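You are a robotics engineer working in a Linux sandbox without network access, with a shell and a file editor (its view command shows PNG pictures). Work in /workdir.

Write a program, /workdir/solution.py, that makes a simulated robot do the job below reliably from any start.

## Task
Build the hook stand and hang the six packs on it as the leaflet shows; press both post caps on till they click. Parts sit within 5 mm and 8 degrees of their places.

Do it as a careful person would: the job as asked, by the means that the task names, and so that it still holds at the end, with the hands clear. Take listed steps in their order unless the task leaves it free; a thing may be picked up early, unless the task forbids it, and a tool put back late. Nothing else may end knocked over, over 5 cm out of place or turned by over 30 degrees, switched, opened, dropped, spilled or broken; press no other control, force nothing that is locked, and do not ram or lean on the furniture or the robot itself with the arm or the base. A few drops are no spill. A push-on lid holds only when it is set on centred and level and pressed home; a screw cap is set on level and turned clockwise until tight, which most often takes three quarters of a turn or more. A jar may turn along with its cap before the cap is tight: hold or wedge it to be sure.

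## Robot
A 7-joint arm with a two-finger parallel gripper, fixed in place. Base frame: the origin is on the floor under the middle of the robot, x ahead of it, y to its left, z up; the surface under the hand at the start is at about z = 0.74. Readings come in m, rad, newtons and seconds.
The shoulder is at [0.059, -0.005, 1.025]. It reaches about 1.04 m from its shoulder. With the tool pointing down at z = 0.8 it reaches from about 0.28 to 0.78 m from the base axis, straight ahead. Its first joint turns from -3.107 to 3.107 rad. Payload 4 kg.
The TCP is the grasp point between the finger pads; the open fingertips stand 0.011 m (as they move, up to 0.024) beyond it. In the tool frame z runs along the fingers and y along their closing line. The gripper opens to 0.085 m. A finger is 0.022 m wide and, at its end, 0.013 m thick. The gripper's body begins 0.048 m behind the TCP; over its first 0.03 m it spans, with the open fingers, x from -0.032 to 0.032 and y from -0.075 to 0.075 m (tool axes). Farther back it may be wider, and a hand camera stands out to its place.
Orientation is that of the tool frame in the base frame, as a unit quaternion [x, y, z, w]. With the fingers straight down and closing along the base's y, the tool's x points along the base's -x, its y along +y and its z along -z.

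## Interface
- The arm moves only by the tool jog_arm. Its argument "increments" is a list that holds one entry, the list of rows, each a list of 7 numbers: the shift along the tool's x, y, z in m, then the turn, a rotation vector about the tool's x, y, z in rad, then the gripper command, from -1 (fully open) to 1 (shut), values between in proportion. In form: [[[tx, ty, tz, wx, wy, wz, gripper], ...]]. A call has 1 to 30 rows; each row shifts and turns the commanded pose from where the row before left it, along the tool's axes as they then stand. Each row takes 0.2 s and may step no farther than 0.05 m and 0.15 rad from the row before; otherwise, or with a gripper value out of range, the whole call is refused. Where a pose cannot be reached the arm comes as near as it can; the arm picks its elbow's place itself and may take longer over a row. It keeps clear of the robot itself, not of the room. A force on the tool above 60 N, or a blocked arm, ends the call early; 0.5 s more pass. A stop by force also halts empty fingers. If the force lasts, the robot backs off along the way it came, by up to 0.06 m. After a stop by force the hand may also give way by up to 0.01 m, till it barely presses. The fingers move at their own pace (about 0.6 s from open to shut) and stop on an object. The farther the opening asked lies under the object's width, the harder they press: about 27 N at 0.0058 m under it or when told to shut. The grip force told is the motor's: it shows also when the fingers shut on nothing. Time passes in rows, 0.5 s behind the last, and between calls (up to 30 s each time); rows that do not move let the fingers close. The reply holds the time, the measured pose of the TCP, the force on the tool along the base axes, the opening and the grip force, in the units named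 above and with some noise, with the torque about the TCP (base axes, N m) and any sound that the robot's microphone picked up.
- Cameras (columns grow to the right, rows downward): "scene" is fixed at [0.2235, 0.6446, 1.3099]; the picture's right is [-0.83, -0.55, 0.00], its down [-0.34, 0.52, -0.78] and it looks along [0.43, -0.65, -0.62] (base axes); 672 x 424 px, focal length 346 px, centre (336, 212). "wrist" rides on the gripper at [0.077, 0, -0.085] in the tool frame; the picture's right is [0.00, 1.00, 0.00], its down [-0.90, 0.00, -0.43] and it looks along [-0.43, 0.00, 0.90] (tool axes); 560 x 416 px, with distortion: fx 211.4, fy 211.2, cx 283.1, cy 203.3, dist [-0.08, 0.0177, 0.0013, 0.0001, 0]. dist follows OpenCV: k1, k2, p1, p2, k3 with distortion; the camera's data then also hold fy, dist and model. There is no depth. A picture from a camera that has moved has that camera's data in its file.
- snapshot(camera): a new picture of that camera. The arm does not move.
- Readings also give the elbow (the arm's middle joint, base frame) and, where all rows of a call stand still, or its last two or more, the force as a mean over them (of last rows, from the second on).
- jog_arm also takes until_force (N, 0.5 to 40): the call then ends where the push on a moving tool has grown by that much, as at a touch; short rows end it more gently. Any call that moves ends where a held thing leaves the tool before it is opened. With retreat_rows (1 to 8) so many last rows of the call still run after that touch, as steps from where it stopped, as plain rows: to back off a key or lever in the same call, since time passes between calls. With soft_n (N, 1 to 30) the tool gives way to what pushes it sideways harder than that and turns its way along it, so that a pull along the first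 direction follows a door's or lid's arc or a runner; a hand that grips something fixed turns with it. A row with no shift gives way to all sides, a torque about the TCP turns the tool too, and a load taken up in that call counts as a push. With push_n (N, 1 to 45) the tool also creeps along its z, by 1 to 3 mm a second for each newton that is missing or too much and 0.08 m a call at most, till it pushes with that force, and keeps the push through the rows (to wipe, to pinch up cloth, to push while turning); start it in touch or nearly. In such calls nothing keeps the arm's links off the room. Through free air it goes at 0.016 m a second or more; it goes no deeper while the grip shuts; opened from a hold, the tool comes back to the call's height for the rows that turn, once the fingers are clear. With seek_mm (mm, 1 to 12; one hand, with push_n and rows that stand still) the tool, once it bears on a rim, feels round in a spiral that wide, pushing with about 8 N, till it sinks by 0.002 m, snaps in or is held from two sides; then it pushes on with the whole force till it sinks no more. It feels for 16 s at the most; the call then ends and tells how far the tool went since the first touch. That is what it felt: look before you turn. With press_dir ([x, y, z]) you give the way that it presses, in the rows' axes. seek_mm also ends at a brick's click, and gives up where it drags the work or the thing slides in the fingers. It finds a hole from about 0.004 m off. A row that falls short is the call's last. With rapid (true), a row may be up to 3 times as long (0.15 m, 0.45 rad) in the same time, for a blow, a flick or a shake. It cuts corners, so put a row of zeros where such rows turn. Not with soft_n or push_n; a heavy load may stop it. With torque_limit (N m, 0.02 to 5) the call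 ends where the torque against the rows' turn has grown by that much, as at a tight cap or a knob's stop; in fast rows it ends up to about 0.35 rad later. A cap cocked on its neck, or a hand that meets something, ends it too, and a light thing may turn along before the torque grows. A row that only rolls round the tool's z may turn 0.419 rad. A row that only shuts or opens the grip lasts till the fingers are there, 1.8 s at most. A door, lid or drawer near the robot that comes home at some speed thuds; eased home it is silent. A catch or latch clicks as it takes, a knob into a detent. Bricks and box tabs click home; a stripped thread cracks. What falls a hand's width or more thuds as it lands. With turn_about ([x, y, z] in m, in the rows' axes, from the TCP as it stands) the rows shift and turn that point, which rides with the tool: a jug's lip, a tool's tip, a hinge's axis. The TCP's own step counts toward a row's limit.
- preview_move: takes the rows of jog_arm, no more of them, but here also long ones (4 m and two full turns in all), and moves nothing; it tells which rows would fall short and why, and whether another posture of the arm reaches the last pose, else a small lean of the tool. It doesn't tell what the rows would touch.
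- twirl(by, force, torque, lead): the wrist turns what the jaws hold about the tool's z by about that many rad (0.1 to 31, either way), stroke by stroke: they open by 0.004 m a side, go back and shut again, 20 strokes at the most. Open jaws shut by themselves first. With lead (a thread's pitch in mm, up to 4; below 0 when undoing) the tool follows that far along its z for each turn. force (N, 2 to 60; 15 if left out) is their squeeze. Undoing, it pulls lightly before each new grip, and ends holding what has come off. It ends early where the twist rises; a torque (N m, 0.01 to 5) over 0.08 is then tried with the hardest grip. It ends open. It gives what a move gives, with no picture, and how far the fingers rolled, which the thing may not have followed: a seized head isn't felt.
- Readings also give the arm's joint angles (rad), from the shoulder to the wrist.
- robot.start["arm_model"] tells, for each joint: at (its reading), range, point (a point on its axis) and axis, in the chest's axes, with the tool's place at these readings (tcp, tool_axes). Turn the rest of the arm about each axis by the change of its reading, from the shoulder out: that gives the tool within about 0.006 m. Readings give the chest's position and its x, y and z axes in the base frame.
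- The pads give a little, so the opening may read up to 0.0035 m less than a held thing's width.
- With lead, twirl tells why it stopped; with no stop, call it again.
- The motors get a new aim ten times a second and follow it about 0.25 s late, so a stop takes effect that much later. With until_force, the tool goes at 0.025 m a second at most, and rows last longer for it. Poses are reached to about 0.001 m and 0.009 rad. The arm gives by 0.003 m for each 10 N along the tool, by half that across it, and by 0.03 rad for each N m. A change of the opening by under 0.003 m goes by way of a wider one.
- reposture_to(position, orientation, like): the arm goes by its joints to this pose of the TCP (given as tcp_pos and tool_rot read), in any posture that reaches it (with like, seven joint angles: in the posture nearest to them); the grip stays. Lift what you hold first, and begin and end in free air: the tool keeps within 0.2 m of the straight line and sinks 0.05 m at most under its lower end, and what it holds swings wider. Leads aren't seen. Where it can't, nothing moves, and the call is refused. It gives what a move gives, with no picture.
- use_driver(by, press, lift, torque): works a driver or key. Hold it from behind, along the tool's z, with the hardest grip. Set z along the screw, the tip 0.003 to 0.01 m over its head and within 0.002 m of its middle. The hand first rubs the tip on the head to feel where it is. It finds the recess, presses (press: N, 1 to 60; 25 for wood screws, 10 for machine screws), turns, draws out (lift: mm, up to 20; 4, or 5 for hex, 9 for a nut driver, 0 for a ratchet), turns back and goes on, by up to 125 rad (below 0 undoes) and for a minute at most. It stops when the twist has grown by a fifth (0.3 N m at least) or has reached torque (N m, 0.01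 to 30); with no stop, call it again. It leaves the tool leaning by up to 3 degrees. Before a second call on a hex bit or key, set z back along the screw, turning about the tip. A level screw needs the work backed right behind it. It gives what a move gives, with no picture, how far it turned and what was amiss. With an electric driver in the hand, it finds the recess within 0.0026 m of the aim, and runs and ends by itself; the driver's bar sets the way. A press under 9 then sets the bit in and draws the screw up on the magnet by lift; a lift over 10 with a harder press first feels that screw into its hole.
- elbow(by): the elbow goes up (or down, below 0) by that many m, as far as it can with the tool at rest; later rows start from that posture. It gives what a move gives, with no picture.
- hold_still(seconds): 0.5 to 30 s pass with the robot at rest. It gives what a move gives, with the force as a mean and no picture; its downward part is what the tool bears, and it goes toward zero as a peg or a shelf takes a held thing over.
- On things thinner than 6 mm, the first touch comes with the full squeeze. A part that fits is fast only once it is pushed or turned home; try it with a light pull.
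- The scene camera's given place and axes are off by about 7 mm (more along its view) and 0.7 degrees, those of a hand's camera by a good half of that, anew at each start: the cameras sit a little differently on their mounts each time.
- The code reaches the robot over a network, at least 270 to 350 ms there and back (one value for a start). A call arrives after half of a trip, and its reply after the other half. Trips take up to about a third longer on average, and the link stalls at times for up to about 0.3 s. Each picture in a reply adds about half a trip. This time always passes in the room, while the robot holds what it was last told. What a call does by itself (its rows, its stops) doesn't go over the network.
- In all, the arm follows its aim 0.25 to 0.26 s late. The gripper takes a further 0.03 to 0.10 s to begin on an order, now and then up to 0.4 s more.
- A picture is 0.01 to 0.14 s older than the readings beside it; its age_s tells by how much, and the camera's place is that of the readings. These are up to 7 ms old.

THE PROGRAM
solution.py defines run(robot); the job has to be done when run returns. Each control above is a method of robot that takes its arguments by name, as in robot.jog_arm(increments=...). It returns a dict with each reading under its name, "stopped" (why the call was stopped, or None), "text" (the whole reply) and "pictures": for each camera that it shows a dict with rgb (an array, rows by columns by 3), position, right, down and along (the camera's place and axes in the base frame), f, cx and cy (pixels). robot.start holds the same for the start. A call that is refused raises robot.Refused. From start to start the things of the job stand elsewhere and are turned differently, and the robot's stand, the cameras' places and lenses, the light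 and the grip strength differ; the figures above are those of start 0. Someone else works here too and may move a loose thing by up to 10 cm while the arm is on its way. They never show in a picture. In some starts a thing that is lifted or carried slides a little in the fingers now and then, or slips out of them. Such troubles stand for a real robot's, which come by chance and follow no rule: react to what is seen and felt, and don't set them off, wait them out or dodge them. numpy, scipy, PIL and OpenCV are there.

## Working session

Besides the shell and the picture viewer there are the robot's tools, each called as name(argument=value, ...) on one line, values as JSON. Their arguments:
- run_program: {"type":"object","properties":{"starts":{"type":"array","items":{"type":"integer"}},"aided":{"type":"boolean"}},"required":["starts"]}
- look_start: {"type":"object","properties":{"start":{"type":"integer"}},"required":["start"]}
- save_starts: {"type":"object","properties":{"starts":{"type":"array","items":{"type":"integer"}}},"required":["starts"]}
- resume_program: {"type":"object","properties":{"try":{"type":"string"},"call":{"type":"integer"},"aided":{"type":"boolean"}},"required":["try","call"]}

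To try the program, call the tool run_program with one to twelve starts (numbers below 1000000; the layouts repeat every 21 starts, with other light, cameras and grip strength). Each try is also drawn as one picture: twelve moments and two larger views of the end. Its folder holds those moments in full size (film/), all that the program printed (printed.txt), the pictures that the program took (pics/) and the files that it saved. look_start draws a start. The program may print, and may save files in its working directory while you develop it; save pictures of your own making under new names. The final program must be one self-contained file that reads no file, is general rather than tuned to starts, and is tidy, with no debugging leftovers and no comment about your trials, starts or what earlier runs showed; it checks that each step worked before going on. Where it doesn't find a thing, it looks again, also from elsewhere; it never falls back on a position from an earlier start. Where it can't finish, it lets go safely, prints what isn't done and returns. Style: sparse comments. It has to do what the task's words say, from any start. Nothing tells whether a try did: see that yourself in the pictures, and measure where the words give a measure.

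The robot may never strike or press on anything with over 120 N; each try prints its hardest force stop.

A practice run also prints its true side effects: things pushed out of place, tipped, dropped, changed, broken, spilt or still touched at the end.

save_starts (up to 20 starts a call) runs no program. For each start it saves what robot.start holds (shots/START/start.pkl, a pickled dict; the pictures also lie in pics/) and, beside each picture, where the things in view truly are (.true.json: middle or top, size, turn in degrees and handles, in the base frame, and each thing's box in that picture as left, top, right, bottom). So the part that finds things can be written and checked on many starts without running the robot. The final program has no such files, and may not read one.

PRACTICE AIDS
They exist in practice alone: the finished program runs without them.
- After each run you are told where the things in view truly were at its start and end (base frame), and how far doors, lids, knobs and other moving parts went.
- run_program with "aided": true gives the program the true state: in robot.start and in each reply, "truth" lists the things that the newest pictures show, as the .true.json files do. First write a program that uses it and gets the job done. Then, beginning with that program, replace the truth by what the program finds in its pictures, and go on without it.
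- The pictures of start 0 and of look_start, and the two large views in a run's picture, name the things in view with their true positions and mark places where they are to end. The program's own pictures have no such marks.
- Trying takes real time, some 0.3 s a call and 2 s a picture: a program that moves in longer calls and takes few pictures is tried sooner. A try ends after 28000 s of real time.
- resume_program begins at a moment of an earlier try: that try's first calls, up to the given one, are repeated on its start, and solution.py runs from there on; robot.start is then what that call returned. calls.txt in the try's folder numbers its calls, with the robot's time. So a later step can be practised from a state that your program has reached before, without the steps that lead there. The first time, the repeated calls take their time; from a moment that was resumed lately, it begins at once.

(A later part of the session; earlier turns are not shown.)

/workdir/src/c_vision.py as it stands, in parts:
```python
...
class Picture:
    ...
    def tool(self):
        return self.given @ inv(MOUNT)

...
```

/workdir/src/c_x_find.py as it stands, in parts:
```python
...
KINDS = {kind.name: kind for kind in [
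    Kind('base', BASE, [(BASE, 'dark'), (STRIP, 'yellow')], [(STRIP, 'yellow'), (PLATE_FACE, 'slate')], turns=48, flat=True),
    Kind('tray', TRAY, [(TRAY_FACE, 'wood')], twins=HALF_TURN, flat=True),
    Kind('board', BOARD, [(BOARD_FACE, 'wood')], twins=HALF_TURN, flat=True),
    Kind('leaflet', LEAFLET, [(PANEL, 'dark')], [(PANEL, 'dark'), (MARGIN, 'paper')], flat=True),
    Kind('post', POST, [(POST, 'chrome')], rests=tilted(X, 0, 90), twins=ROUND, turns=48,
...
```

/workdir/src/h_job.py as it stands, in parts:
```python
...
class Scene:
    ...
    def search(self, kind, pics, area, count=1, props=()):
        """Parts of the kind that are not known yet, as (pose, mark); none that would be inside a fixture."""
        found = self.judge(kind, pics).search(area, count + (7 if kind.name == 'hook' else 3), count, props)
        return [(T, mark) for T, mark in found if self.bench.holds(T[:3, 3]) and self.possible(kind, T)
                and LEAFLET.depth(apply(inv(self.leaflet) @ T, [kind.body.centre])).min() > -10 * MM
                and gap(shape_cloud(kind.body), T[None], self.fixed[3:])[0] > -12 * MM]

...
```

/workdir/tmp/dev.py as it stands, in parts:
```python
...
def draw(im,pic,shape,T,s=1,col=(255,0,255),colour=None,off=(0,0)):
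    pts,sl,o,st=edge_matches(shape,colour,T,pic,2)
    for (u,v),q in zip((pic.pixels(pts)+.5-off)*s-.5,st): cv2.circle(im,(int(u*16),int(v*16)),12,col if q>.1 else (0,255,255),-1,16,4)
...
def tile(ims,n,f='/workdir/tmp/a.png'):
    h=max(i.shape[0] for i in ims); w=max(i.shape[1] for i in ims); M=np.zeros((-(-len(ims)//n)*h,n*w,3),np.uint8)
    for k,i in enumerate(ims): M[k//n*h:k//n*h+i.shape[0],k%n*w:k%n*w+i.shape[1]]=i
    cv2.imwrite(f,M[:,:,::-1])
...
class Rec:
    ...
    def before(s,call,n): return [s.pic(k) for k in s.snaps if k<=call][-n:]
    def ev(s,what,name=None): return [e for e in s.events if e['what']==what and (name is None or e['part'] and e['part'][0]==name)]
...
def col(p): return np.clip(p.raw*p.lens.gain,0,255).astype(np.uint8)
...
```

run_program(starts=[198,204,205,206,207,208,209,210,212,213], aided=true)

```text
start 198: the program ran to its end; ended at 2756 s after 1237 calls; force stops 0; side effects: none; picture: runs/028_start198/film.png
truly, at the start (base frame, m): hook stand base middle [0.548, 0.154, 0.763], turned -91.0 degrees; notched bar middle [0.383, 0.149, 0.755], turned -110.0 degrees; stand post middle [0.511, -0.18, 0.845], turned -91.0 degrees; stand post middle [0.591, -0.182, 0.845], turned -91.0 degrees; display hook middle [0.685, 0.482, 0.758], turned -11.0 degrees; rim block pack middle [0.324, 0.331, 0.789], turned -99.0 degrees; rim block pack middle [0.539, 0.52, 0.797], turned 178.0 degrees; display hook middle [0.677, 0.634, 0.758], turned 164.0 degrees; drain powder pack middle [0.314, 0.631, 0.789], turned 132.0 degrees; drain powder pack middle [0.469, 0.471, 0.797], turned -48.0 degrees; display hook middle [0.571, 0.434, 0.766], turned 149.0 degrees; camphor tablet pack middle [0.391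, 0.557, 0.797], turned -96.0 degrees; camphor tablet pack middle [0.29, 0.487, 0.789], turned 82.0 degrees; header sign middle [0.472, -0.112, 0.801], turned -1.0 degrees; post cap middle [0.735, -0.084, 0.75], turned -75.0 degrees; post cap middle [0.465, -0.172, 0.758], turned -21.0 degrees
truly, at the end (base frame, m): hook stand base middle [0.548, 0.154, 0.763], turned -91.0 degrees; notched bar middle [0.584, 0.154, 0.912], turned -91.0 degrees; stand post middle [0.584, 0.026, 0.845], turned -75.0 degrees; stand post middle [0.588, 0.282, 0.845], turned -1.0 degrees; display hook middle [0.537, 0.235, 0.916], turned -91.0 degrees; rim block pack middle [0.555, 0.235, 0.865], turned -91.0 degrees; rim block pack middle [0.522, 0.236, 0.863], turned -91.0 degrees; display hook middle [0.535, 0.074, 0.916], turned -91.0 degrees; drain powder pack middle [0.555, 0.154, 0.865], turned 90.0 degrees; drain powder pack middle [0.521, 0.155, 0.863], turned -91.0 degrees; display hook middle [0.536, 0.155, 0.916], turned -91.0 degrees; camphor tablet pack middle [0.52, 0.074, 0.863], turned -91.0 degrees; camphor tablet pack middle [0.553, 0.074, 0.865], turned 89.0 degrees; header sign middle [0.581, 0.153, 0.948], turned 89.0 degrees; post cap middle [0.585, 0.282, 0.941], turned -40.0 degrees; post cap middle [0.582, 0.026, 0.941], turned -14.0 degrees
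Setback at 289 s: the part left the fingers.
Setback at 803 s: the part left the fingers.
Setback at 886 s: the fingers did not get hold of the part.
Setback at 1064 s: the part is not held as it should be.
Setback at 1606 s: the part left the fingers.
Setback at 1732 s: the part left the fingers.

start 204: the program ran to its end; ended at 2178 s after 988 calls; force stops 0; side effects: none; picture: runs/028_start204/film.png
truly, at the start (base frame, m): hook stand base middle [0.615, 0.187, 0.763], turned -98.0 degrees; notched bar middle [0.385, -0.034, 0.763], turned 101.0 degrees; stand post middle [0.575, -0.177, 0.845], turned -90.0 degrees; stand post middle [0.655, -0.177, 0.845], turned -90.0 degrees; display hook middle [0.749, 0.467, 0.758], turned 173.0 degrees; rim block pack middle [0.543, 0.424, 0.797], turned -157.0 degrees; rim block pack middle [0.439, 0.637, 0.779], turned -25.0 degrees; display hook middle [0.777, 0.566, 0.758], turned 55.0 degrees; drain powder pack middle [0.477, 0.171, 0.789], turned 6.0 degrees; drain powder pack middle [0.319, 0.431, 0.75], turned 31.0 degrees; display hook middle [0.583, 0.545, 0.766], turned 105.0 degrees; camphor tablet pack middle [0.613, 0.394, 0.797], turned -67.0 degrees; camphor tablet pack middle [0.437, 0.26, 0.789], turned -93.0 degrees; header sign middle [0.535, -0.11, 0.801], turned 0.0 degrees; post cap middle [0.715, -0.128, 0.75], turned 146.0 degrees; post cap middle [0.531, -0.184, 0.758], turned -92.0 degrees
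truly, at the end (base frame, m): hook stand base middle [0.615, 0.187, 0.763], turned -98.0 degrees; notched bar middle [0.651, 0.182, 0.912], turned 82.0 degrees; stand post middle [0.636, 0.055, 0.845], turned 42.0 degrees; stand post middle [0.67, 0.309, 0.845], turned -21.0 degrees; display hook middle [0.614, 0.268, 0.916], turned -98.0 degrees; rim block pack middle [0.633, 0.265, 0.865], turned -98.0 degrees; rim block pack middle [0.6, 0.27, 0.863], turned -97.0 degrees; display hook middle [0.593, 0.11, 0.916], turned -98.0 degrees; drain powder pack middle [0.622, 0.186, 0.865], turned -97.0 degrees; drain powder pack middle [0.588, 0.191, 0.863], turned -98.0 degrees; display hook middle [0.604, 0.189, 0.916], turned -98.0 degrees; camphor tablet pack middle [0.61, 0.107, 0.865], turned -98.0 degrees; camphor tablet pack middle [0.577, 0.112, 0.863], turned -98.0 degrees; header sign middle [0.649, 0.182, 0.948], turned 82.0 degrees; post cap middle [0.633, 0.055, 0.941], turned -175.0 degrees; post cap middle [0.668, 0.309, 0.941], turned -77.0 degrees
Setback at 264 s: the part left the fingers.
Setback at 840 s: the part cannot be put there as it is held.
Setback at 1960 s: the part left the fingers.

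start 205: the program ran to its end; ended at 2306 s after 1008 calls; force stops 0; side effects: none; picture: runs/028_start205/film.png
truly, at the start (base frame, m): hook stand base middle [0.473, 0.076, 0.763], turned -92.0 degrees; notched bar middle [0.433, -0.146, 0.763], turned -3.0 degrees; stand post middle [0.466, -0.28, 0.845], turned -93.0 degrees; stand post middle [0.546, -0.284, 0.845], turned -93.0 degrees; display hook middle [0.488, 0.459, 0.765], turned 180.0 degrees; rim block pack middle [0.324, 0.058, 0.789], turned 170.0 degrees; rim block pack middle [0.439, 0.453, 0.797], turned -82.0 degrees; display hook middle [0.61, 0.43, 0.758], turned -1.0 degrees; drain powder pack middle [0.258, 0.41, 0.789], turned 87.0 degrees; drain powder pack middle [0.285, 0.595, 0.789], turned 176.0 degrees; display hook middle [0.619, 0.217, 0.746], turned 93.0 degrees; camphor tablet pack middle [0.346, 0.195, 0.789], turned 24.0 degrees; camphor tablet pack middle [0.34, 0.116, 0.789], turned 132.0 degrees; header sign middle [0.429, -0.211, 0.801], turned -3.0 degrees; post cap middle [0.717, -0.265, 0.75], turned -20.0 degrees; post cap middle [0.293, -0.055, 0.75], turned -143.0 degrees
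truly, at the end (base frame, m): hook stand base middle [0.473, 0.076, 0.763], turned -92.0 degrees; notched bar middle [0.509, 0.075, 0.912], turned 88.0 degrees; stand post middle [0.516, 0.203, 0.845], turned 76.0 degrees; stand post middle [0.506, -0.053, 0.845], turned -48.0 degrees; display hook middle [0.464, 0.157, 0.916], turned -92.0 degrees; rim block pack middle [0.449, 0.158, 0.863], turned 88.0 degrees; rim block pack middle [0.482, 0.157, 0.865], turned -92.0 degrees; display hook middle [0.461, 0.078, 0.916], turned -92.0 degrees; drain powder pack middle [0.481, 0.077, 0.865], turned 88.0 degrees; drain powder pack middle [0.445, 0.079, 0.863], turned 88.0 degrees; display hook middle [0.458, -0.003, 0.916], turned -92.0 degrees; camphor tablet pack middle [0.476, -0.004, 0.865], turned 88.0 degrees; camphor tablet pack middle [0.443, -0.002, 0.863], turned -92.0 degrees; header sign middle [0.507, 0.074, 0.948], turned 88.0 degrees; post cap middle [0.514, 0.203, 0.941], turned 15.0 degrees; post cap middle [0.504, -0.053, 0.941], turned 167.0 degrees
Setback at 224 s: the part left the fingers.
Setback at 2002 s: the part left the fingers.

start 206: the program ran to its end; ended at 2412 s after 1036 calls; force stops 0; side effects: none; picture: runs/028_start206/film.png
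truly, at the start (base frame, m): hook stand base middle [0.286, 0.402, 0.763], turned -134.0 degrees; notched bar middle [0.516, 0.24, 0.763], turned 45.0 degrees; stand post middle [0.638, 0.175, 0.845], turned -45.0 degrees; stand post middle [0.694, 0.232, 0.845], turned -45.0 degrees; display hook middle [0.112, 0.694, 0.766], turned 108.0 degrees; rim block pack middle [0.158, 0.616, 0.797], turned 98.0 degrees; rim block pack middle [0.306, 0.744, 0.781], turned 128.0 degrees; display hook middle [-0.011, 0.642, 0.758], turned 137.0 degrees; drain powder pack middle [0.213, 0.483, 0.789], turned -149.0 degrees; drain powder pack middle [0.213, 0.664, 0.797], turned -128.0 degrees; display hook middle [0.172, 0.572, 0.755], turned -93.0 degrees; camphor tablet pack middle [0.032, 0.457, 0.789], turned 171.0 degrees; camphor tablet pack middle [0.367, 0.313, 0.789], turned -106.0 degrees; header sign middle [0.562, 0.194, 0.801], turned 45.0 degrees; post cap middle [0.348, 0.176, 0.75], turned 131.0 degrees; post cap middle [0.778, 0.256, 0.75], turned -172.0 degrees
truly, at the end (base frame, m): hook stand base middle [0.286, 0.402, 0.763], turned -134.0 degrees; notched bar middle [0.313, 0.377, 0.912], turned 46.0 degrees; stand post middle [0.225, 0.284, 0.845], turned -29.0 degrees; stand post middle [0.403, 0.467, 0.845], turned -30.0 degrees; display hook middle [0.335, 0.468, 0.916], turned -134.0 degrees; rim block pack middle [0.348, 0.456, 0.865], turned 46.0 degrees; rim block pack middle [0.323, 0.479, 0.863], turned -134.0 degrees; display hook middle [0.279, 0.411, 0.916], turned -134.0 degrees; drain powder pack middle [0.292, 0.398, 0.865], turned 46.0 degrees; drain powder pack middle [0.268, 0.421, 0.863], turned 46.0 degrees; display hook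 middle [0.222, 0.353, 0.916], turned -134.0 degrees; camphor tablet pack middle [0.212, 0.363, 0.863], turned 45.0 degrees; camphor tablet pack middle [0.235, 0.34, 0.865], turned 45.0 degrees; header sign middle [0.312, 0.379, 0.948], turned 46.0 degrees; post cap middle [0.223, 0.285, 0.941], turned 142.0 degrees; post cap middle [0.402, 0.469, 0.941], turned -165.0 degrees
Setback at 727 s: the part left the fingers.
Setback at 1024 s: the part left the fingers.

start 207: the program ran to its end; ended at 2692 s after 1189 calls; force stops 0; side effects: none; picture: runs/028_start207/film.png
truly, at the start (base frame, m): hook stand base middle [0.47, 0.136, 0.763], turned -92.0 degrees; notched bar middle [0.49, -0.049, 0.755], turned 0.0 degrees; stand post middle [0.475, -0.227, 0.845], turned -90.0 degrees; stand post middle [0.555, -0.227, 0.845], turned -90.0 degrees; display hook middle [0.398, 0.524, 0.752], turned 59.0 degrees; rim block pack middle [0.727, 0.509, 0.789], turned -92.0 degrees; rim block pack middle [0.244, 0.336, 0.793], turned -22.0 degrees; display hook middle [0.386, 0.352, 0.773], turned -49.0 degrees; drain powder pack middle [0.529, 0.393, 0.797], turned -3.0 degrees; drain powder pack middle [0.342, 0.196, 0.789], turned 50.0 degrees; display hook middle [0.603, 0.164, 0.758], turned 1.0 degrees; camphor tablet pack middle [0.309, 0.606, 0.756], turned -30.0 degrees; camphor tablet pack middle [0.274, 0.239, 0.789], turned 143.0 degrees; header sign middle [0.435, -0.16, 0.801], turned 0.0 degrees; post cap middle [0.265, 0.054, 0.75], turned 77.0 degrees; post cap middle [0.483, -0.124, 0.758], turned 122.0 degrees
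truly, at the end (base frame, m): hook stand base middle [0.47, 0.136, 0.763], turned -92.0 degrees; notched bar middle [0.506, 0.135, 0.912], turned 88.0 degrees; stand post middle [0.504, 0.007, 0.845], turned -47.0 degrees; stand post middle [0.512, 0.263, 0.845], turned -62.0 degrees; display hook middle [0.455, 0.056, 0.916], turned -92.0 degrees; rim block pack middle [0.445, 0.218, 0.863], turned -92.0 degrees; rim block pack middle [0.479, 0.216, 0.865], turned 89.0 degrees; display hook middle [0.46, 0.217, 0.916], turned -92.0 degrees; drain powder pack middle [0.477, 0.137, 0.865], turned -91.0 degrees; drain powder pack middle [0.444, 0.138, 0.863], turned -91.0 degrees; display hook middle [0.458, 0.137, 0.916], turned -92.0 degrees; camphor tablet pack middle [0.44, 0.057, 0.863], turned -92.0 degrees; camphor tablet pack middle [0.474, 0.056, 0.865], turned -92.0 degrees; header sign middle [0.503, 0.134, 0.948], turned 88.0 degrees; post cap middle [0.502, 0.007, 0.941], turned 120.0 degrees; post cap middle [0.509, 0.263, 0.941], turned 161.0 degrees
Setback at 753 s: the part left the fingers.
Setback at 1307 s: the arm found no way.
Setback at 1729 s: no free way for the arm.
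Setback at 1816 s: a pack hangs out of place.

start 208: the program ran to its end; ended at 3330 s after 1456 calls; force stops 0; side effects: none; picture: runs/028_start208/film.png
truly, at the start (base frame, m): hook stand base middle [0.546, 0.219, 0.763], turned -96.0 degrees; notched bar middle [0.491, 0.003, 0.763], turned -2.0 degrees; stand post middle [0.525, -0.13, 0.845], turned -92.0 degrees; stand post middle [0.605, -0.133, 0.845], turned -92.0 degrees; display hook middle [0.664, 0.645, 0.75], turned -111.0 degrees; rim block pack middle [0.476, 0.57, 0.797], turned 80.0 degrees; rim block pack middle [0.327, 0.715, 0.789], turned -7.0 degrees; display hook middle [0.381, 0.525, 0.772], turned -95.0 degrees; drain powder pack middle [0.476, 0.465, 0.797], turned 16.0 degrees; drain powder pack middle [0.403, 0.289, 0.789], turned -105.0 degrees; display hook middle [0.734, 0.525, 0.758], turned 65.0 degrees; camphor tablet pack middle [0.328, 0.329, 0.789], turned -117.0 degrees; camphor tablet pack middle [0.639, 0.418, 0.797], turned 110.0 degrees; header sign middle [0.488, -0.061, 0.801], turned -2.0 degrees; post cap middle [0.315, 0.112, 0.75], turned -175.0 degrees; post cap middle [0.378, -0.209, 0.75], turned 177.0 degrees
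truly, at the end (base frame, m): hook stand base middle [0.546, 0.219, 0.763], turned -96.0 degrees; notched bar middle [0.582, 0.216, 0.912], turned 85.0 degrees; stand post middle [0.572, 0.088, 0.845], turned -50.0 degrees; stand post middle [0.596, 0.343, 0.845], turned -6.0 degrees; display hook middle [0.526, 0.142, 0.916], turned -95.0 degrees; rim block pack middle [0.526, 0.3, 0.863], turned 86.0 degrees; rim block pack middle [0.559, 0.297, 0.865], turned -95.0 degrees; display hook middle [0.541, 0.299, 0.916], turned -95.0 degrees; drain powder pack middle [0.517, 0.222, 0.863], turned 84.0 degrees; drain powder pack middle [0.553, 0.218, 0.865], turned -95.0 degrees; display hook middle [0.534, 0.22, 0.916], turned -95.0 degrees; camphor tablet pack middle [0.544, 0.14, 0.865], turned -95.0 degrees; camphor tablet pack middle [0.511, 0.143, 0.863], turned 85.0 degrees; header sign middle [0.578, 0.217, 0.948], turned 85.0 degrees; post cap middle [0.593, 0.344, 0.941], turned -67.0 degrees; post cap middle [0.57, 0.089, 0.941], turned -109.0 degrees
Setback at 600 s: the part left the fingers.
Setback at 1074 s: the part left the fingers.
Setback at 1191 s: the fingers did not get hold of the part.
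Setback at 1427 s: the part left the fingers.
Setback at 1665 s: the part left the fingers.
Setback at 2046 s: the part left the fingers.
Setback at 2932 s: the part left the fingers.

start 209: the program ran to its end; ended at 3422 s after 1550 calls; force stops 0; side effects: none; picture: runs/028_start209/film.png
truly, at the start (base frame, m): hook stand base middle [0.506, 0.128, 0.763], turned -99.0 degrees; notched bar middle [0.43, -0.098, 0.763], turned -3.0 degrees; stand post middle [0.463, -0.232, 0.845], turned -93.0 degrees; stand post middle [0.543, -0.236, 0.845], turned -93.0 degrees; display hook middle [0.309, 0.342, 0.772], turned -179.0 degrees; rim block pack middle [0.256, 0.442, 0.794], turned -180.0 degrees; rim block pack middle [0.449, 0.385, 0.797], turned 70.0 degrees; display hook middle [0.626, 0.451, 0.758], turned -6.0 degrees; drain powder pack middle [0.336, 0.129, 0.789], turned 49.0 degrees; drain powder pack middle [0.261, 0.261, 0.789], turned 122.0 degrees; display hook middle [0.488, 0.46, 0.766], turned 86.0 degrees; camphor tablet pack middle [0.296, 0.609, 0.789], turned 110.0 degrees; camphor tablet pack middle [0.334, 0.252, 0.789], turned 25.0 degrees; header sign middle [0.426, -0.163, 0.801], turned -3.0 degrees; post cap middle [0.622, -0.182, 0.75], turned 11.0 degrees; post cap middle [0.6, -0.271, 0.751], turned 99.0 degrees
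truly, at the end (base frame, m): hook stand base middle [0.506, 0.128, 0.763], turned -99.0 degrees; notched bar middle [0.542, 0.123, 0.912], turned 81.0 degrees; stand post middle [0.525, -0.004, 0.845], turned -148.0 degrees; stand post middle [0.564, 0.249, 0.845], turned -24.0 degrees; display hook middle [0.483, 0.051, 0.916], turned -99.0 degrees; rim block pack middle [0.492, 0.211, 0.863], turned 82.0 degrees; rim block pack middle [0.527, 0.205, 0.865], turned 81.0 degrees; display hook middle [0.507, 0.209, 0.916], turned -99.0 degrees; drain powder pack middle [0.48, 0.131, 0.863], turned 82.0 degrees; drain powder pack middle [0.514, 0.126, 0.865], turned 82.0 degrees; display hook middle [0.495, 0.129, 0.916], turned -99.0 degrees; camphor tablet pack middle [0.498, 0.049, 0.865], turned 82.0 degrees; camphor tablet pack middle [0.467, 0.054, 0.863], turned -99.0 degrees; header sign middle [0.475, 0.408, 0.796], turned 120.0 degrees; post cap middle [0.562, 0.249, 0.941], turned 52.0 degrees; post cap middle [0.523, -0.004, 0.941], turned 171.0 degrees
Setback at 282 s: the part left the fingers.
Setback at 869 s: the part left the fingers.
Setback at 2105 s: the part left the fingers.
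Setback at 2401 s: the part does not go in.
Setback at 2548 s: the part does not go in.
Setback at 2698 s: the part does not go in.
Setback at 2851 s: the part does not go in.
Setback at 3005 s: the part does not go in.
Setback at 3162 s: the part does not go in.
Setback at 3315 s: the part does not go in.
Stopped: the part does not go in. Not done: the header sign

start 210: the program ran to its end; ended at 3371 s after 1393 calls; force stops 0; side effects: none; picture: runs/028_start210/film.png
truly, at the start (base frame, m): hook stand base middle [0.509, 0.039, 0.763], turned 177.0 degrees; notched bar middle [0.465, -0.153, 0.763], turned -1.0 degrees; stand post middle [0.502, -0.286, 0.845], turned -91.0 degrees; stand post middle [0.582, -0.288, 0.845], turned -91.0 degrees; display hook middle [0.726, 0.488, 0.758], turned 107.0 degrees; rim block pack middle [0.685, 0.266, 0.78], turned 92.0 degrees; rim block pack middle [0.418, 0.171, 0.789], turned 119.0 degrees; display hook middle [0.495, 0.479, 0.765], turned -158.0 degrees; drain powder pack middle [0.559, 0.205, 0.789], turned 77.0 degrees; drain powder pack middle [0.496, 0.189, 0.789], turned -137.0 degrees; display hook middle [0.534, 0.321, 0.766], turned -112.0 degrees; camphor tablet pack middle [0.349, 0.203, 0.789], turned 110.0 degrees; camphor tablet pack middle [0.76, 0.315, 0.789], turned -140.0 degrees; header sign middle [0.463, -0.218, 0.801], turned -1.0 degrees; post cap middle [0.614, -0.306, 0.758], turned 6.0 degrees; post cap middle [0.385, -0.079, 0.75], turned 172.0 degrees
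truly, at the end (base frame, m): hook stand base middle [0.509, 0.039, 0.763], turned 177.0 degrees; notched bar middle [0.508, 0.003, 0.912], turned -3.0 degrees; stand post middle [0.38, 0.007, 0.845], turned -16.0 degrees; stand post middle [0.635, -0.005, 0.845], turned -76.0 degrees; display hook middle [0.431, 0.054, 0.916], turned 177.0 degrees; rim block pack middle [0.59, 0.064, 0.863], turned -2.0 degrees; rim block pack middle [0.589, 0.028, 0.865], turned -2.0 degrees; display hook middle [0.59, 0.047, 0.916], turned 177.0 degrees; drain powder pack middle [0.512, 0.065, 0.863], turned -2.0 degrees; drain powder pack middle [0.51, 0.031, 0.865], turned 178.0 degrees; display hook middle [0.511, 0.051, 0.916], turned 177.0 degrees; camphor tablet pack middle [0.43, 0.036, 0.865], turned 177.0 degrees; camphor tablet pack middle [0.432, 0.07, 0.863], turned 178.0 degrees; header sign middle [0.507, 0.006, 0.948], turned -3.0 degrees; post cap middle [0.636, -0.003, 0.941], turned 13.0 degrees; post cap middle [0.38, 0.009, 0.941], turned -147.0 degrees
Setback at 427 s: the part left the fingers.
Setback at 934 s: the part left the fingers.
Setback at 2091 s: the part left the fingers.
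Setback at 2244 s: the part left the fingers.
Setback at 2409 s: the part has moved.
Setback at 2516 s: the part has moved.

start 212: the program ran to its end; ended at 1977 s after 941 calls; force stops 0; side effects: none; picture: runs/028_start212/film.png
truly, at the start (base frame, m): hook stand base middle [0.55, 0.07, 0.763], turned -95.0 degrees; notched bar middle [0.307, -0.247, 0.755], turned -87.0 degrees; stand post middle [0.525, -0.277, 0.845], turned -90.0 degrees; stand post middle [0.605, -0.277, 0.845], turned -90.0 degrees; display hook middle [0.398, 0.357, 0.772], turned -139.0 degrees; rim block pack middle [0.355, 0.02, 0.789], turned 73.0 degrees; rim block pack middle [0.4, 0.486, 0.797], turned -90.0 degrees; display hook middle [0.706, 0.402, 0.746], turned 132.0 degrees; drain powder pack middle [0.327, 0.112, 0.789], turned 132.0 degrees; drain powder pack middle [0.315, 0.251, 0.789], turned 147.0 degrees; display hook middle [0.48, 0.331, 0.766], turned -174.0 degrees; camphor tablet pack middle [0.308, 0.415, 0.789], turned -85.0 degrees; camphor tablet pack middle [0.396, 0.191, 0.789], turned 78.0 degrees; header sign middle [0.485, -0.21, 0.801], turned 0.0 degrees; post cap middle [0.672, -0.334, 0.75], turned -31.0 degrees; post cap middle [0.528, -0.358, 0.75], turned 116.0 degrees
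truly, at the end (base frame, m): hook stand base middle [0.55, 0.07, 0.763], turned -95.0 degrees; notched bar middle [0.587, 0.066, 0.912], turned -95.0 degrees; stand post middle [0.577, -0.061, 0.845], turned -80.0 degrees; stand post middle [0.6, 0.194, 0.845], turned -80.0 degrees; display hook middle [0.539, 0.07, 0.916], turned -95.0 degrees; rim block pack middle [0.531, 0.152, 0.863], turned 85.0 degrees; rim block pack middle [0.564, 0.149, 0.865], turned -95.0 degrees; display hook middle [0.532, -0.008, 0.916], turned -95.0 degrees; drain powder pack middle [0.524, 0.072, 0.863], turned 84.0 degrees; drain powder pack middle [0.558, 0.069, 0.865], turned 85.0 degrees; display hook middle [0.546, 0.151, 0.916], turned -95.0 degrees; camphor tablet pack middle [0.549, -0.01, 0.865], turned -96.0 degrees; camphor tablet pack middle [0.516, -0.007, 0.863], turned -95.0 degrees; header sign middle [0.584, 0.066, 0.948], turned 85.0 degrees; post cap middle [0.575, -0.061, 0.941], turned -14.0 degrees; post cap middle [0.598, 0.194, 0.941], turned 163.0 degrees
Setback at 349 s: the part left the fingers.

start 213: the program ran to its end; ended at 2420 s after 1136 calls; force stops 0; side effects: none; picture: runs/028_start213/film.png
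truly, at the start (base frame, m): hook stand base middle [0.412, 0.436, 0.763], turned -41.0 degrees; notched bar middle [0.742, 0.158, 0.755], turned 47.0 degrees; stand post middle [0.638, 0.175, 0.845], turned -45.0 degrees; stand post middle [0.694, 0.232, 0.845], turned -45.0 degrees; display hook middle [0.276, 0.799, 0.758], turned 68.0 degrees; rim block pack middle [0.317, 0.66, 0.797], turned 131.0 degrees; rim block pack middle [0.123, 0.603, 0.797], turned 136.0 degrees; display hook middle [0.18, 0.651, 0.766], turned -141.0 degrees; drain powder pack middle [0.291, 0.301, 0.789], turned 31.0 degrees; drain powder pack middle [0.198, 0.545, 0.797], turned -32.0 degrees; display hook middle [0.24, 0.367, 0.758], turned 35.0 degrees; camphor tablet pack middle [0.033, 0.675, 0.794], turned 143.0 degrees; camphor tablet pack middle [0.301, 0.526, 0.759], turned -148.0 degrees; header sign middle [0.562, 0.194, 0.801], turned 45.0 degrees; post cap middle [0.429, 0.076, 0.75], turned 11.0 degrees; post cap middle [0.383, 0.298, 0.75], turned 37.0 degrees
truly, at the end (base frame, m): hook stand base middle [0.412, 0.436, 0.763], turned -41.0 degrees; notched bar middle [0.436, 0.463, 0.912], turned 138.0 degrees; stand post middle [0.533, 0.379, 0.845], turned -12.0 degrees; stand post middle [0.342, 0.549, 0.845], turned 4.0 degrees; display hook middle [0.403, 0.427, 0.916], turned -42.0 degrees; rim block pack middle [0.356, 0.494, 0.865], turned 139.0 degrees; rim block pack middle [0.335, 0.469, 0.863], turned 138.0 degrees; display hook middle [0.464, 0.373, 0.916], turned -42.0 degrees; drain powder pack middle [0.394, 0.416, 0.863], turned -42.0 degrees; drain powder pack middle [0.417, 0.442, 0.865], turned -41.0 degrees; display hook middle [0.344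, 0.48, 0.916], turned -42.0 degrees; camphor tablet pack middle [0.476, 0.387, 0.865], turned 139.0 degrees; camphor tablet pack middle [0.454, 0.362, 0.863], turned -42.0 degrees; header sign middle [0.434, 0.461, 0.948], turned 138.0 degrees; post cap middle [0.531, 0.377, 0.941], turned -70.0 degrees; post cap middle [0.34, 0.548, 0.941], turned 65.0 degrees
Setback at 190 s: the part left the fingers.
Setback at 668 s: the part left the fingers.
Setback at 1486 s: the part left the fingers.
Setback at 1692 s: no free way for the arm.
Setback at 1813 s: no free way for the arm.
Setback at 2028 s: the part left the fingers.
```

```bash
cd /workdir; grep -h "STAGED" runs/028_start209/log.txt | cut -c1-100; sed -n '/ 2105s.*TROUBLE/,/ 2548s/p' runs/028_start209/log.txt | grep -v " lean \| sight " | cut -c1-175 | head -60
```

```text
108 277s c57 w6 STAGED post [63.4 -581.1 348.5] 
354 863s c120 w14 STAGED hook [-18.9 6.6 163.8] 
662 1586s c169 w23 STAGED rod c 8.78 0.80 
901 2100s c206 w29 STAGED sign [103.0 -304.1 304.7] 
902 2105s c206 w29 TROUBLE the part left the fingers None 
911 2120s c207 w30 candidate sign 0.56 [0.349 -0.067 0.879]  <err -157.0,-202.2,-103.0 t134/5>
919 2136s c208 w30 inspect sign 0.00 0.00 0.00 0.00 True  <err -157.4,-202.5,-103.6 t134/5>
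926 2157s c213 w30 candidate sign 0.18 [0.621 0.035 0.852]  <err 83.7,-136.2,-94.0 t88/5>
935 2181s c216 w30 inspect sign 0.00 0.02 0.00 0.01 True  <err 83.3,-208.8,-156.5 t0/5>
935 2181s c216 w30 candidate sign 0.03 [0.328 0.022 0.747]  <err -217.8,-101.1,-153.3 t8/5>
941 2193s c217 w30 candidate sign 0.58 [0.544 0.122 0.899]  <err 1.2,0.1,-0.4 t5/5>
948 2212s c218 w31 inspect sign 0.82 0.23 True  <err 1.9,-0.6,-0.0 t0/5>
948 2212s c218 w31 review 
970 2255s c222 w31 site sign 0.11 0.11 
978 2277s c223 w31 inspect sign 0.81 0.81 True  <err 1.5,-0.8,-0.1 t0/5>
978 2277s c223 w31 move sign False 
978 2277s c224 w31 plan sign 2.36 7 True 195 0.00 
983 2290s c224 w31 pick sign 7 0.93 [1.1 25.4] [0.4 -2.5 0.0 -68.9 0.9 -0.8]  <err 0.7,-0.3,-0.2 t4/5>
986 2296s c224 w31 grip None 4 4.00 17.60 [3.2 0.0 0.3] [0.1 -1.1 -0.2 8.5 -0.6 0.1] 
992 2308s c225 w32 in hand 0.42 0.94 [-0.0 0.2 10.9 -0.8 -0.9 1.5]  <err 1.6,0.4,-11.9 t0/0>
994 2315s c225 w32 set down stopped in row 13: the force on the tool changed by as much as was asked; the commanded pose now lies on the row's line, as far along as the tool g
997 2320s c225 w32 site sign 0.02 0.02 
997 2320s c225 w32 --- the header sign 
1004 2334s c226 w32 inspect sign 0.80 0.79 True  <err 0.6,-1.0,-0.1 t0/0>
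1004 2334s c226 w32 plan sign 0.19 7 False 27 0.09 
1009 2343s c226 w32 pick sign 7 0.97 [0.4 1.9] [-0.5 1.6 0.0 11.4 -0.4 -0.6]  <err 0.1,0.0,-0.0 t1/0>
1012 2349s c226 w32 grip None 4 3.90 17.40 [0.800 0.300 0.100] [-0.3 -0.4 0.2 -2.0 2.0 2.9] 
1018 2362s c227 w32 in hand 0.45 0.94 [-0.0 0.2 10.9 -0.9 -0.6 1.0]  <err 1.2,1.1,-10.8 t1/1>
1018 2362s c227 w32 stand 0.96 0.40 [-0.2 0.1 -0.0 -0.0 0.0 -1.6] 
1020 2368s c227 w32 in 0 False [0.1 -1.0 10.6 4.7 -3.1 -2.5] [-0.3 0.1 5.6] False 
1025 2375s c227 w32 in hand 1.00 1.01 [-0.002 0.110 0.028 -0.039 0.379 -0.715]  <err 0.6,1.3,-10.7 t1/1>
1025 2375s c227 w32 stand 0.92 0.64 [-0.3 0.1 -0.0 -0.0 0.0 -2.7] 
1029 2383s c227 w32 in 0 False [-0.3 -1.4 10.8 4.9 0.1 -3.2] [-0.5 -1.3 6.3] False 
1034 2390s c227 w33 in hand 1.03 1.03 [-0.000 0.048 0.015 0.188 0.243 -0.531]  <err 0.6,1.2,-11.5 t1/1>
1034 2390s c227 w33 stand 0.93 0.47 [0.0 -0.1 -0.0 -0.0 0.0 -2.4] 
1036 2396s c227 w33 in 0 False [-0.0 -0.6 10.9 5.1 0.4 -3.8] [-0.8 -0.1 7.1] False 
1038 2401s c227 w33 TROUBLE the part does not go in None 
1044 2410s c227 w33 in hand 1.03 1.03 [-0.000 0.014 0.019 0.474 -0.663 0.681]  <err -0.2,0.6,-11.0 t0/0>
1046 2417s c227 w33 set down stopped in row 13: the force on the tool changed by as much as was asked; the commanded pose now lies on the row's line, as far along as the tool 
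1049 2421s c227 w33 review 
1071 2465s c231 w33 site sign 0.10 0.10 
1071 2465s c231 w33 --- the header sign 
1078 2484s c231 w34 inspect sign 0.79 0.81 True  <err 0.3,-0.6,0.1 t0/0>
1078 2484s c231 w34 plan sign 0.27 6 False 27 0.14 
1083 2494s c231 w34 pick sign 6 0.86 [0.1 5.6] [0.7 -1.2 -0.0 -4.9 1.1 -0.4]  <err 0.7,0.6,0.1 t0/0>
1086 2499s c231 w34 grip None 4 4.20 17.50 [-0.100 -0.300 -0.200] [-0.5 -0.4 -0.0 -1.7 1.0 -0.8] 
1092 2510s c232 w34 in hand 0.55 0.97 [0.0 0.2 10.6 -0.4 -1.7 1.7]  <err 1.0,-0.3,-10.9 t1/1>
1092 2510s c232 w34 stand 0.94 0.45 [0.115 -0.312 -0.001 -0.000 -0.000 -1.003] 
1094 2516s c232 w34 in 0 False [0.5 0.5 11.0 -5.2 -3.9 0.7] [-0.6 -0.2 5.6] False 
1099 2523s c232 w34 in hand 1.01 1.01 [-0.002 0.050 0.015 0.187 -0.392 0.110]  <err 1.4,-0.1,-10.8 t1/1>
1099 2523s c232 w34 stand 0.91 0.49 [0.429 -0.187 -0.001 -0.000 -0.001 -0.752] 
1103 2531s c232 w34 in 0 False [-0.0 1.3 10.8 -12.0 -2.3 2.3] [-0.9 -0.1 7.1] False 
1108 2538s c232 w34 in hand 1.03 1.03 [-0.001 0.021 0.010 0.332 -0.307 -0.030]  <err 1.7,0.3,-11.4 t1/1>
1108 2538s c232 w34 stand 0.94 0.50 [0.424 -0.178 -0.001 -0.000 -0.000 -1.165] 
1110 2544s c232 w34 in 0 False [0.2 0.8 10.6 -6.0 -3.1 2.3] [-0.4 -0.3 6.7] False 
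1112 2548s c232 w34 TROUBLE the part does not go in None 
```

```bash
cd /workdir && grep -n "SIGN" src/b_models.py | cut -c1-220; cat > tmp/t131.py <<'E'
exec(open('/workdir/tmp/dev.py').read())
R=Rec('028_start209'); ims=[]
for e in R.ev('in hand','sign')[:2]+R.ev('in hand','sign')[5:6]:
    p=R.before(e['call'],1)[0]; T0=p.tool@e['load']; T1=e['part'][1]
    for T in (T0,T1):
        im=col(p).copy(); draw(im,p,KINDS['sign'].edges[0][0],T,colour='yellow'); ims.append(im[:330])
tile(ims,2)
E
export OMP_NUM_THREADS=1 OPENBLAS_NUM_THREADS=1; python3 tmp/t131.py; grep -h -A4 "grip None 4 " runs/02[0-8]_start*/log.txt | grep "in hand" | awk '{print $7,$8,$9,$10,$11}' | tr '\n' ';' | cut -c1-2500
```

```text
138:SIGN = Shape([box(95, 2, (47, 97))] + [box((x - w, x + w), d, z) for x in (-40, 40)
140:SIGN_FACE = Shape([box(95, 2, (47, 97))],
0.97 1.02 [0.1 0.1 -0.0;0.69 0.80 [-0.0 0.2 0.1;1.04 1.04 [0.146 0.058 -0.002;1.04 1.04 [0.037 -0.003 0.009;0.81 0.90 [0.197 0.210 0.054;0.65 0.91 [-0.0 0.2 5.7;1.00 1.03 [-0.2 0.2 -0.0;0.80 0.81 [-0.046 -0.100 0.044;0.98 0.99 [0.1 0.2 -0.0;0.68 0.78 [-0.0 0.2 -0.0;1.01 1.02 [0.049 0.077 0.020;0.99 0.99 [-0.000 0.058 -0.017;0.77 0.78 [0.0 0.1 -0.0;0.46 0.85 [0.0 0.1 20.0;0.77 0.80 [0.177 0.122 -0.022;0.80 0.87 [0.0 0.2 -0.1;0.64 0.78 [0.0 0.1 4.9;0.86 0.91 [0.0 0.2 0.1;0.95 0.96 [0.0 -0.1 0.0;0.97 1.00 [0.2 0.2 -0.0;0.76 0.91 [-0.0 0.0 5.4;0.91 0.94 [-0.073 0.119 -0.002;0.59 0.65 [-0.0 0.2 0.0;0.53 0.57 [-0.0 0.2 -0.0;1.01 1.03 [0.1 0.1 0.0;0.93 0.95 [-0.0 0.1 -0.0;0.86 0.87 [0.2 0.2 -0.0;0.94 0.98 [-0.059 0.178 0.017;0.79 0.79 [-0.006 0.043 0.053;0.95 0.98 [-0.1 0.2 0.0;0.94 0.99 [-0.2 0.2 0.0;0.57 0.95 [0.0 0.1 10.5;0.54 0.68 [-0.0 0.3 -0.0;0.60 0.74 [0.0 0.3 -0.0;0.53 0.97 [-0.0 0.2 10.6;0.42 0.94 [-0.0 0.2 10.9;0.45 0.94 [-0.0 0.2 10.9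;1.00 1.01 [-0.002 0.110 0.028;0.55 0.97 [0.0 0.2 10.6;1.01 1.01 [-0.002 0.050 0.015;0.52 0.97 [0.0 0.2 10.7;1.01 1.01 [-0.002 0.055 0.019;0.53 0.97 [0.0 0.2 10.7;1.01 1.01 [-0.002 0.054 0.019;0.56 0.97 [0.0 0.1 10.6;1.01 1.01 [-0.002 0.046 0.014;0.55 0.99 [0.0 0.2 10.6;1.03 1.03 [-0.001 0.047 0.016;0.55 0.97 [-0.1 0.1 10.5;1.01 1.01 [-0.001 0.047 0.014;0.93 0.97 [0.2 0.2 -0.0;1.01 1.02 [0.136 0.088 0.015;0.81 0.88 [0.2 0.3 -0.0;
```

View /workdir/tmp/a.png

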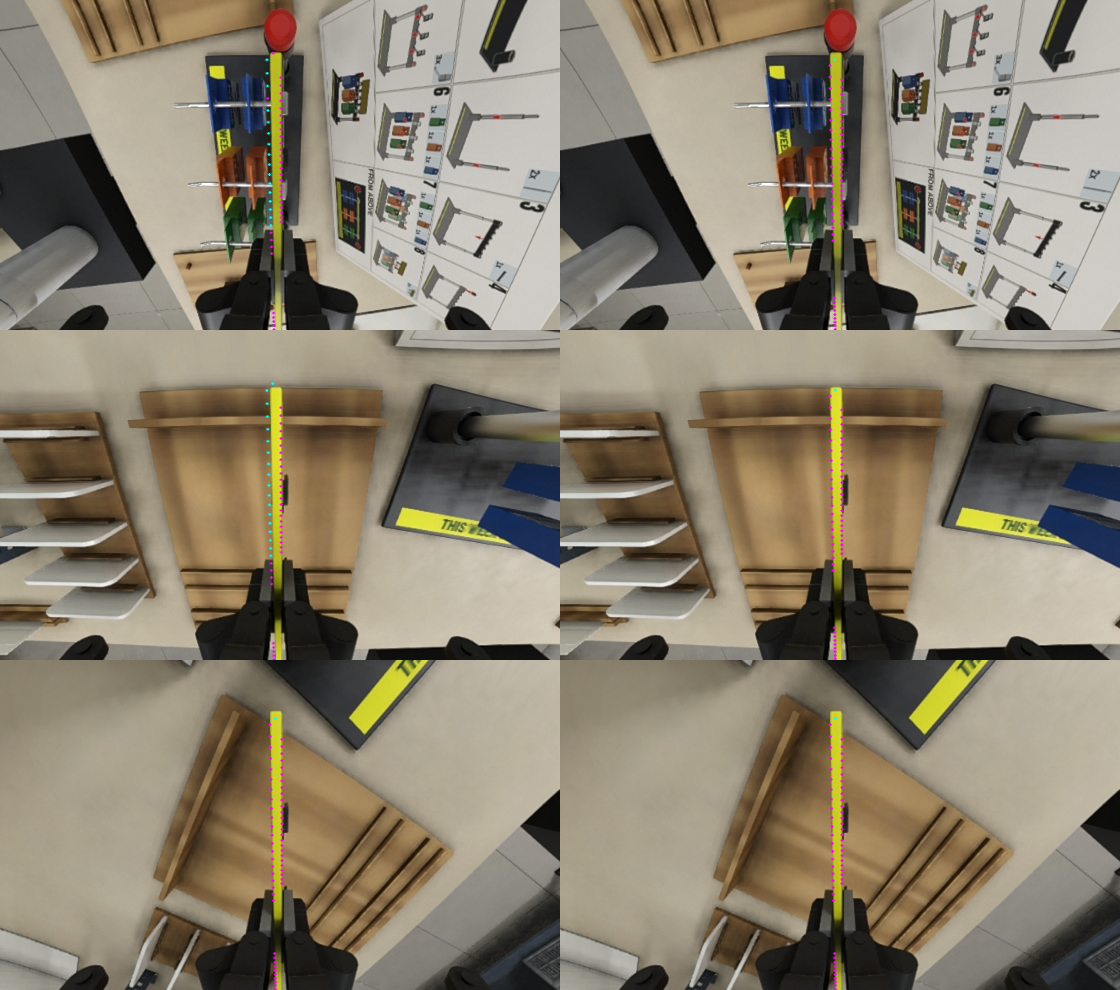

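```bash
cd /workdir && cat > tmp/t132.py <<'E'
import glob,re,collections,numpy as np
D=collections.defaultdict(list)
for f in sorted(glob.glob('runs/02[0-9]_start*/log.txt')):
    kind=None; first=False
    for l in open(f):
        w=l.split()
        if len(w)>5 and w[4]=='pick': kind=w[5] if w[5] not in('blue','green','orange') else 'pack'; first=True
        m=re.search(r'in hand (\S+) (\S+) \[(.*?)\]\s+<err (\S+),(\S+),(\S+) ',l)
        if m and first:
            first=False; x=np.array(m[3].split(),float); e=np.array([m[4],m[5],m[6]],float)
            D[kind].append((f.split('/')[1],int(w[0]),float(m[1]),float(m[2]),x,e))
for k,v in D.items():
    sl=[a for a in v if abs(a[4][2])>2.5]; bad=[a for a in v if abs(a[5][2])>4]
    print(k,len(v),'slides',len(sl),'z err>4:',len(bad))
    for a in bad[:12]: print('   ',a[0],a[1],a[2],a[3],a[4][:3],a[5])
E
python3 tmp/t132.py; grep -n "^def fit" -A62 src/c_vision.py
```

```text
bar 48 slides 3 z err>4: 2
    024_start182 456 0.54 0.64 [-0.  -0.1  5.2] [-0.4  0.9 -4.3]
    028_start209 155 0.45 0.75 [-0.1  0.3  5.8] [ 0.6  0.1 -5.1]
post 90 slides 2 z err>4: 4
    023_start159 226 0.27 0.45 [-21.4  -0.   21.7] [  1.2   3.  -32.7]
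    023_start166 101 0.4 0.45 [-9.1  0.1  0.9] [ -3.9   0.5 -25. ]
    023_start166 177 0.29 0.29 [-0.077  0.008  0.002] [  0.7   0.5 -40.7]
    027_start203 79 0.66 0.66 [ 0.1 -0.  25. ] [ 1.   0.1 21.7]
hook 199 slides 17 z err>4: 5
    023_start164 293 0.48 0.48 [-0.2  0.  14.8] [-0.2 -0.3 -4.5]
    027_start197 270 0.28 0.41 [-4.9 -0.  29.1] [ -2.6   5.4 -19.2]
    028_start198 327 0.35 0.35 [-0.  0. 10.] [ 4.2 -1.1 11.4]
    028_start198 444 0.28 0.28 [0.2 0.  0.1] [-0.   0.1  8.3]
    028_start204 375 0.46 0.51 [ 1.1 -0.   1. ] [-1.5  1.2  6. ]
cap 91 slides 1 z err>4: 0
pack 374 slides 31 z err>4: 4
    023_start160 658 0.69 0.9 [-2.5  0.   4.2] [-0.2 -1.3 -4.9]
    023_start168 775 0.58 0.74 [-2.5 -0.   3.8] [-0.  -0.7 -4.8]
    024_start175 811 0.82 0.87 [-1.4  0.   3.5] [-0.1 -0.9 -4.1]
    028_start209 530 0.4 0.67 [-2.7 -0.   6. ] [-0.7  0.7 -7.8]
sign 52 slides 14 z err>4: 11
    027_start195 1057 0.76 0.91 [-0.   0.   5.4] [ 1.1  0.6 -5.4]
    027_start197 945 0.59 0.65 [-0.   0.2  0. ] [ 0.7 -0.6  5. ]
    028_start209 897 0.53 0.97 [-0.   0.2 10.6] [  1.4  -0.1 -11.5]
    028_start209 992 0.42 0.94 [-0.   0.2 10.9] [  1.6   0.4 -11.9]
    028_start209 1018 0.45 0.94 [-0.   0.2 10.9] [  1.2   1.1 -10.8]
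    028_start209 1092 0.55 0.97 [ 0.   0.2 10.6] [  1.   -0.3 -10.9]
    028_start209 1167 0.52 0.97 [ 0.   0.2 10.7] [  0.8   0.4 -10.7]
    028_start209 1242 0.53 0.97 [ 0.   0.2 10.7] [  1.    0.1 -11. ]
    028_start209 1319 0.56 0.97 [ 0.   0.1 10.6] [  0.9  -0.2 -11.2]
    028_start209 1394 0.55 0.99 [ 0.   0.2 10.6] [  0.6  -0.2 -11.1]
    028_start209 1474 0.55 0.97 [-0.1  0.1 10.5] [  1.3   0.2 -12.2]
260:def fit(looks, T, pics, loose, frame=None, others=(), ground=None, reach=0):
261-    """Refines the pose T by the edges in the pictures; gives it and the share of its edges that were found.
262-
263-    loose says in mm and degrees, along the axes of frame, how far the pose may well be off. With reach, a search
264-    over that many pixels comes first. ground gives the points of a pose that may not sink and their room below.
265-    """
266-    T, frame = (untwist(twist(A)) for A in (T, T if frame is None else frame))
267-    start, count = T, 0
268-    rel, sigma = inv(T) @ frame, np.array(loose) * np.repeat([MM, DEG], 3)
269-    for k, span in enumerate([reach] * bool(reach) + [3, 2, 2]):
270-        F, wide = T @ rel, reach and k == 0
271-        found = [edge_profiles(shape, colour, T, pic, pixel_steps(span), others) if wide else
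272-                 edge_matches(shape, colour, T, pic, span, others) for shape, colour in looks for pic in pics]
273-        if sum(len(f[0]) for f in found) < 8:
274-            return start, 0.0
275-        points, slope, *seen = (np.concatenate(f) for f in zip(*found))
276-        feet, gaps = ground(T) if ground else (np.zeros((0, 3)), np.zeros(0))
277-        J, stops = motion_rows(points, slope, F), (motion_rows(feet, np.tile(Z, (len(feet), 1)), F), gaps)
278-        if wide:
279-            some = slice(None, None, len(J) // 500 + 1)
280-            x = best_overlay(J[some], seen[0][some], pixel_steps(span), sigma, stops)
281-        else:
282-            x = robust_step(J, *seen, span * 0.6, 6 / sigma ** 2, 6 / sigma ** 2 * twist(inv(F) @ frame), stops)
283-        T, count = F @ untwist(x) @ inv(rel), max(count, len(J))
284-    slack = np.maximum(1, 0.6 * MM * np.linalg.norm(slope, axis=1))
285-    return T, float(seen[1] @ np.exp(-((seen[0] - J @ x) / slack) ** 2)) / count
286-
287-
288-def calibrate(lens, things, pics):
289-    """Finds how the hand camera sits, from things that lie flat on the table, seen from many sides."""
290-    poses = [T for _, T in things]
291-    for span in (8, 6, 4, 3, 2, 2, 2):
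292-        blocks, offsets, weights = [], [], []
293-        for k, (looks, _) in enumerate(things):
294-            for (shape, colour), pic in itertools.product(looks, pics):
295-                points, slope, offset, firmness = edge_matches(shape, colour, poses[k], pic, span)
296-                J = np.zeros((len(points), 6 + 6 * len(things)))
297-                J[:, :6] = -motion_rows(points, slope, pic.T)
298-                J[:, 6 + 6 * k:12 + 6 * k] = motion_rows(points, slope, poses[k])
299-                blocks.append(J), offsets.append(offset), weights.append(firmness)
300-        stiff = 6 / np.r_[3 * MM, 3 * MM, 6 * MM, [0.4 * DEG] * 3, [1, 1, 0.5 * MM, 0.1 * DEG, 0.1 * DEG, 1] * len(things)] ** 2
301-        error = np.concatenate([twist(inv(lens.fix))] + [
302-            twist(inv(T) @ pose([*T[:2, 3], TABLE]) @ rot(Z, heading(T[:3, 0]))) for T in poses])
303-        x = robust_step(*map(np.concatenate, (blocks, offsets, weights)), span * 0.6, stiff, stiff * error)
304-        lens.fix = lens.fix @ untwist(x[:6])
305-        poses = [T @ untwist(d) for T, d in zip(poses, x[6:].reshape(-1, 6))]
306-    lens.hidden.clear()
307-    return poses
308-
309-
310-def balance(lens, pics, points, floor=0.0):
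311-    """Sets the camera's colour gains so that the bench at the points comes out in its usual beige.
312-
313-    floor is the share of the points that may show the darker floor instead.
314-    """
315-    rgb = []
316-    for pic in pics:
317-        uv = pic.pixels(points)
318-        seen = pic.in_frame(uv) & (pic.sample(pic.clear, uv) > 0.99)
319-        rgb.append(pic.sample(cv2.blur(pic.raw.astype(np.float32), (3, 3)), uv)[seen])
320-    rgb = np.concatenate(rgb) + 1
321-    hue = np.log(rgb[:, [0, 2]] / rgb[:, [1]])
322-    plain = (np.abs(hue - [0.1, -0.1]) < 0.25).all(1) & (rgb.max(1) < 250) & (rgb.min(1) > 55)
```

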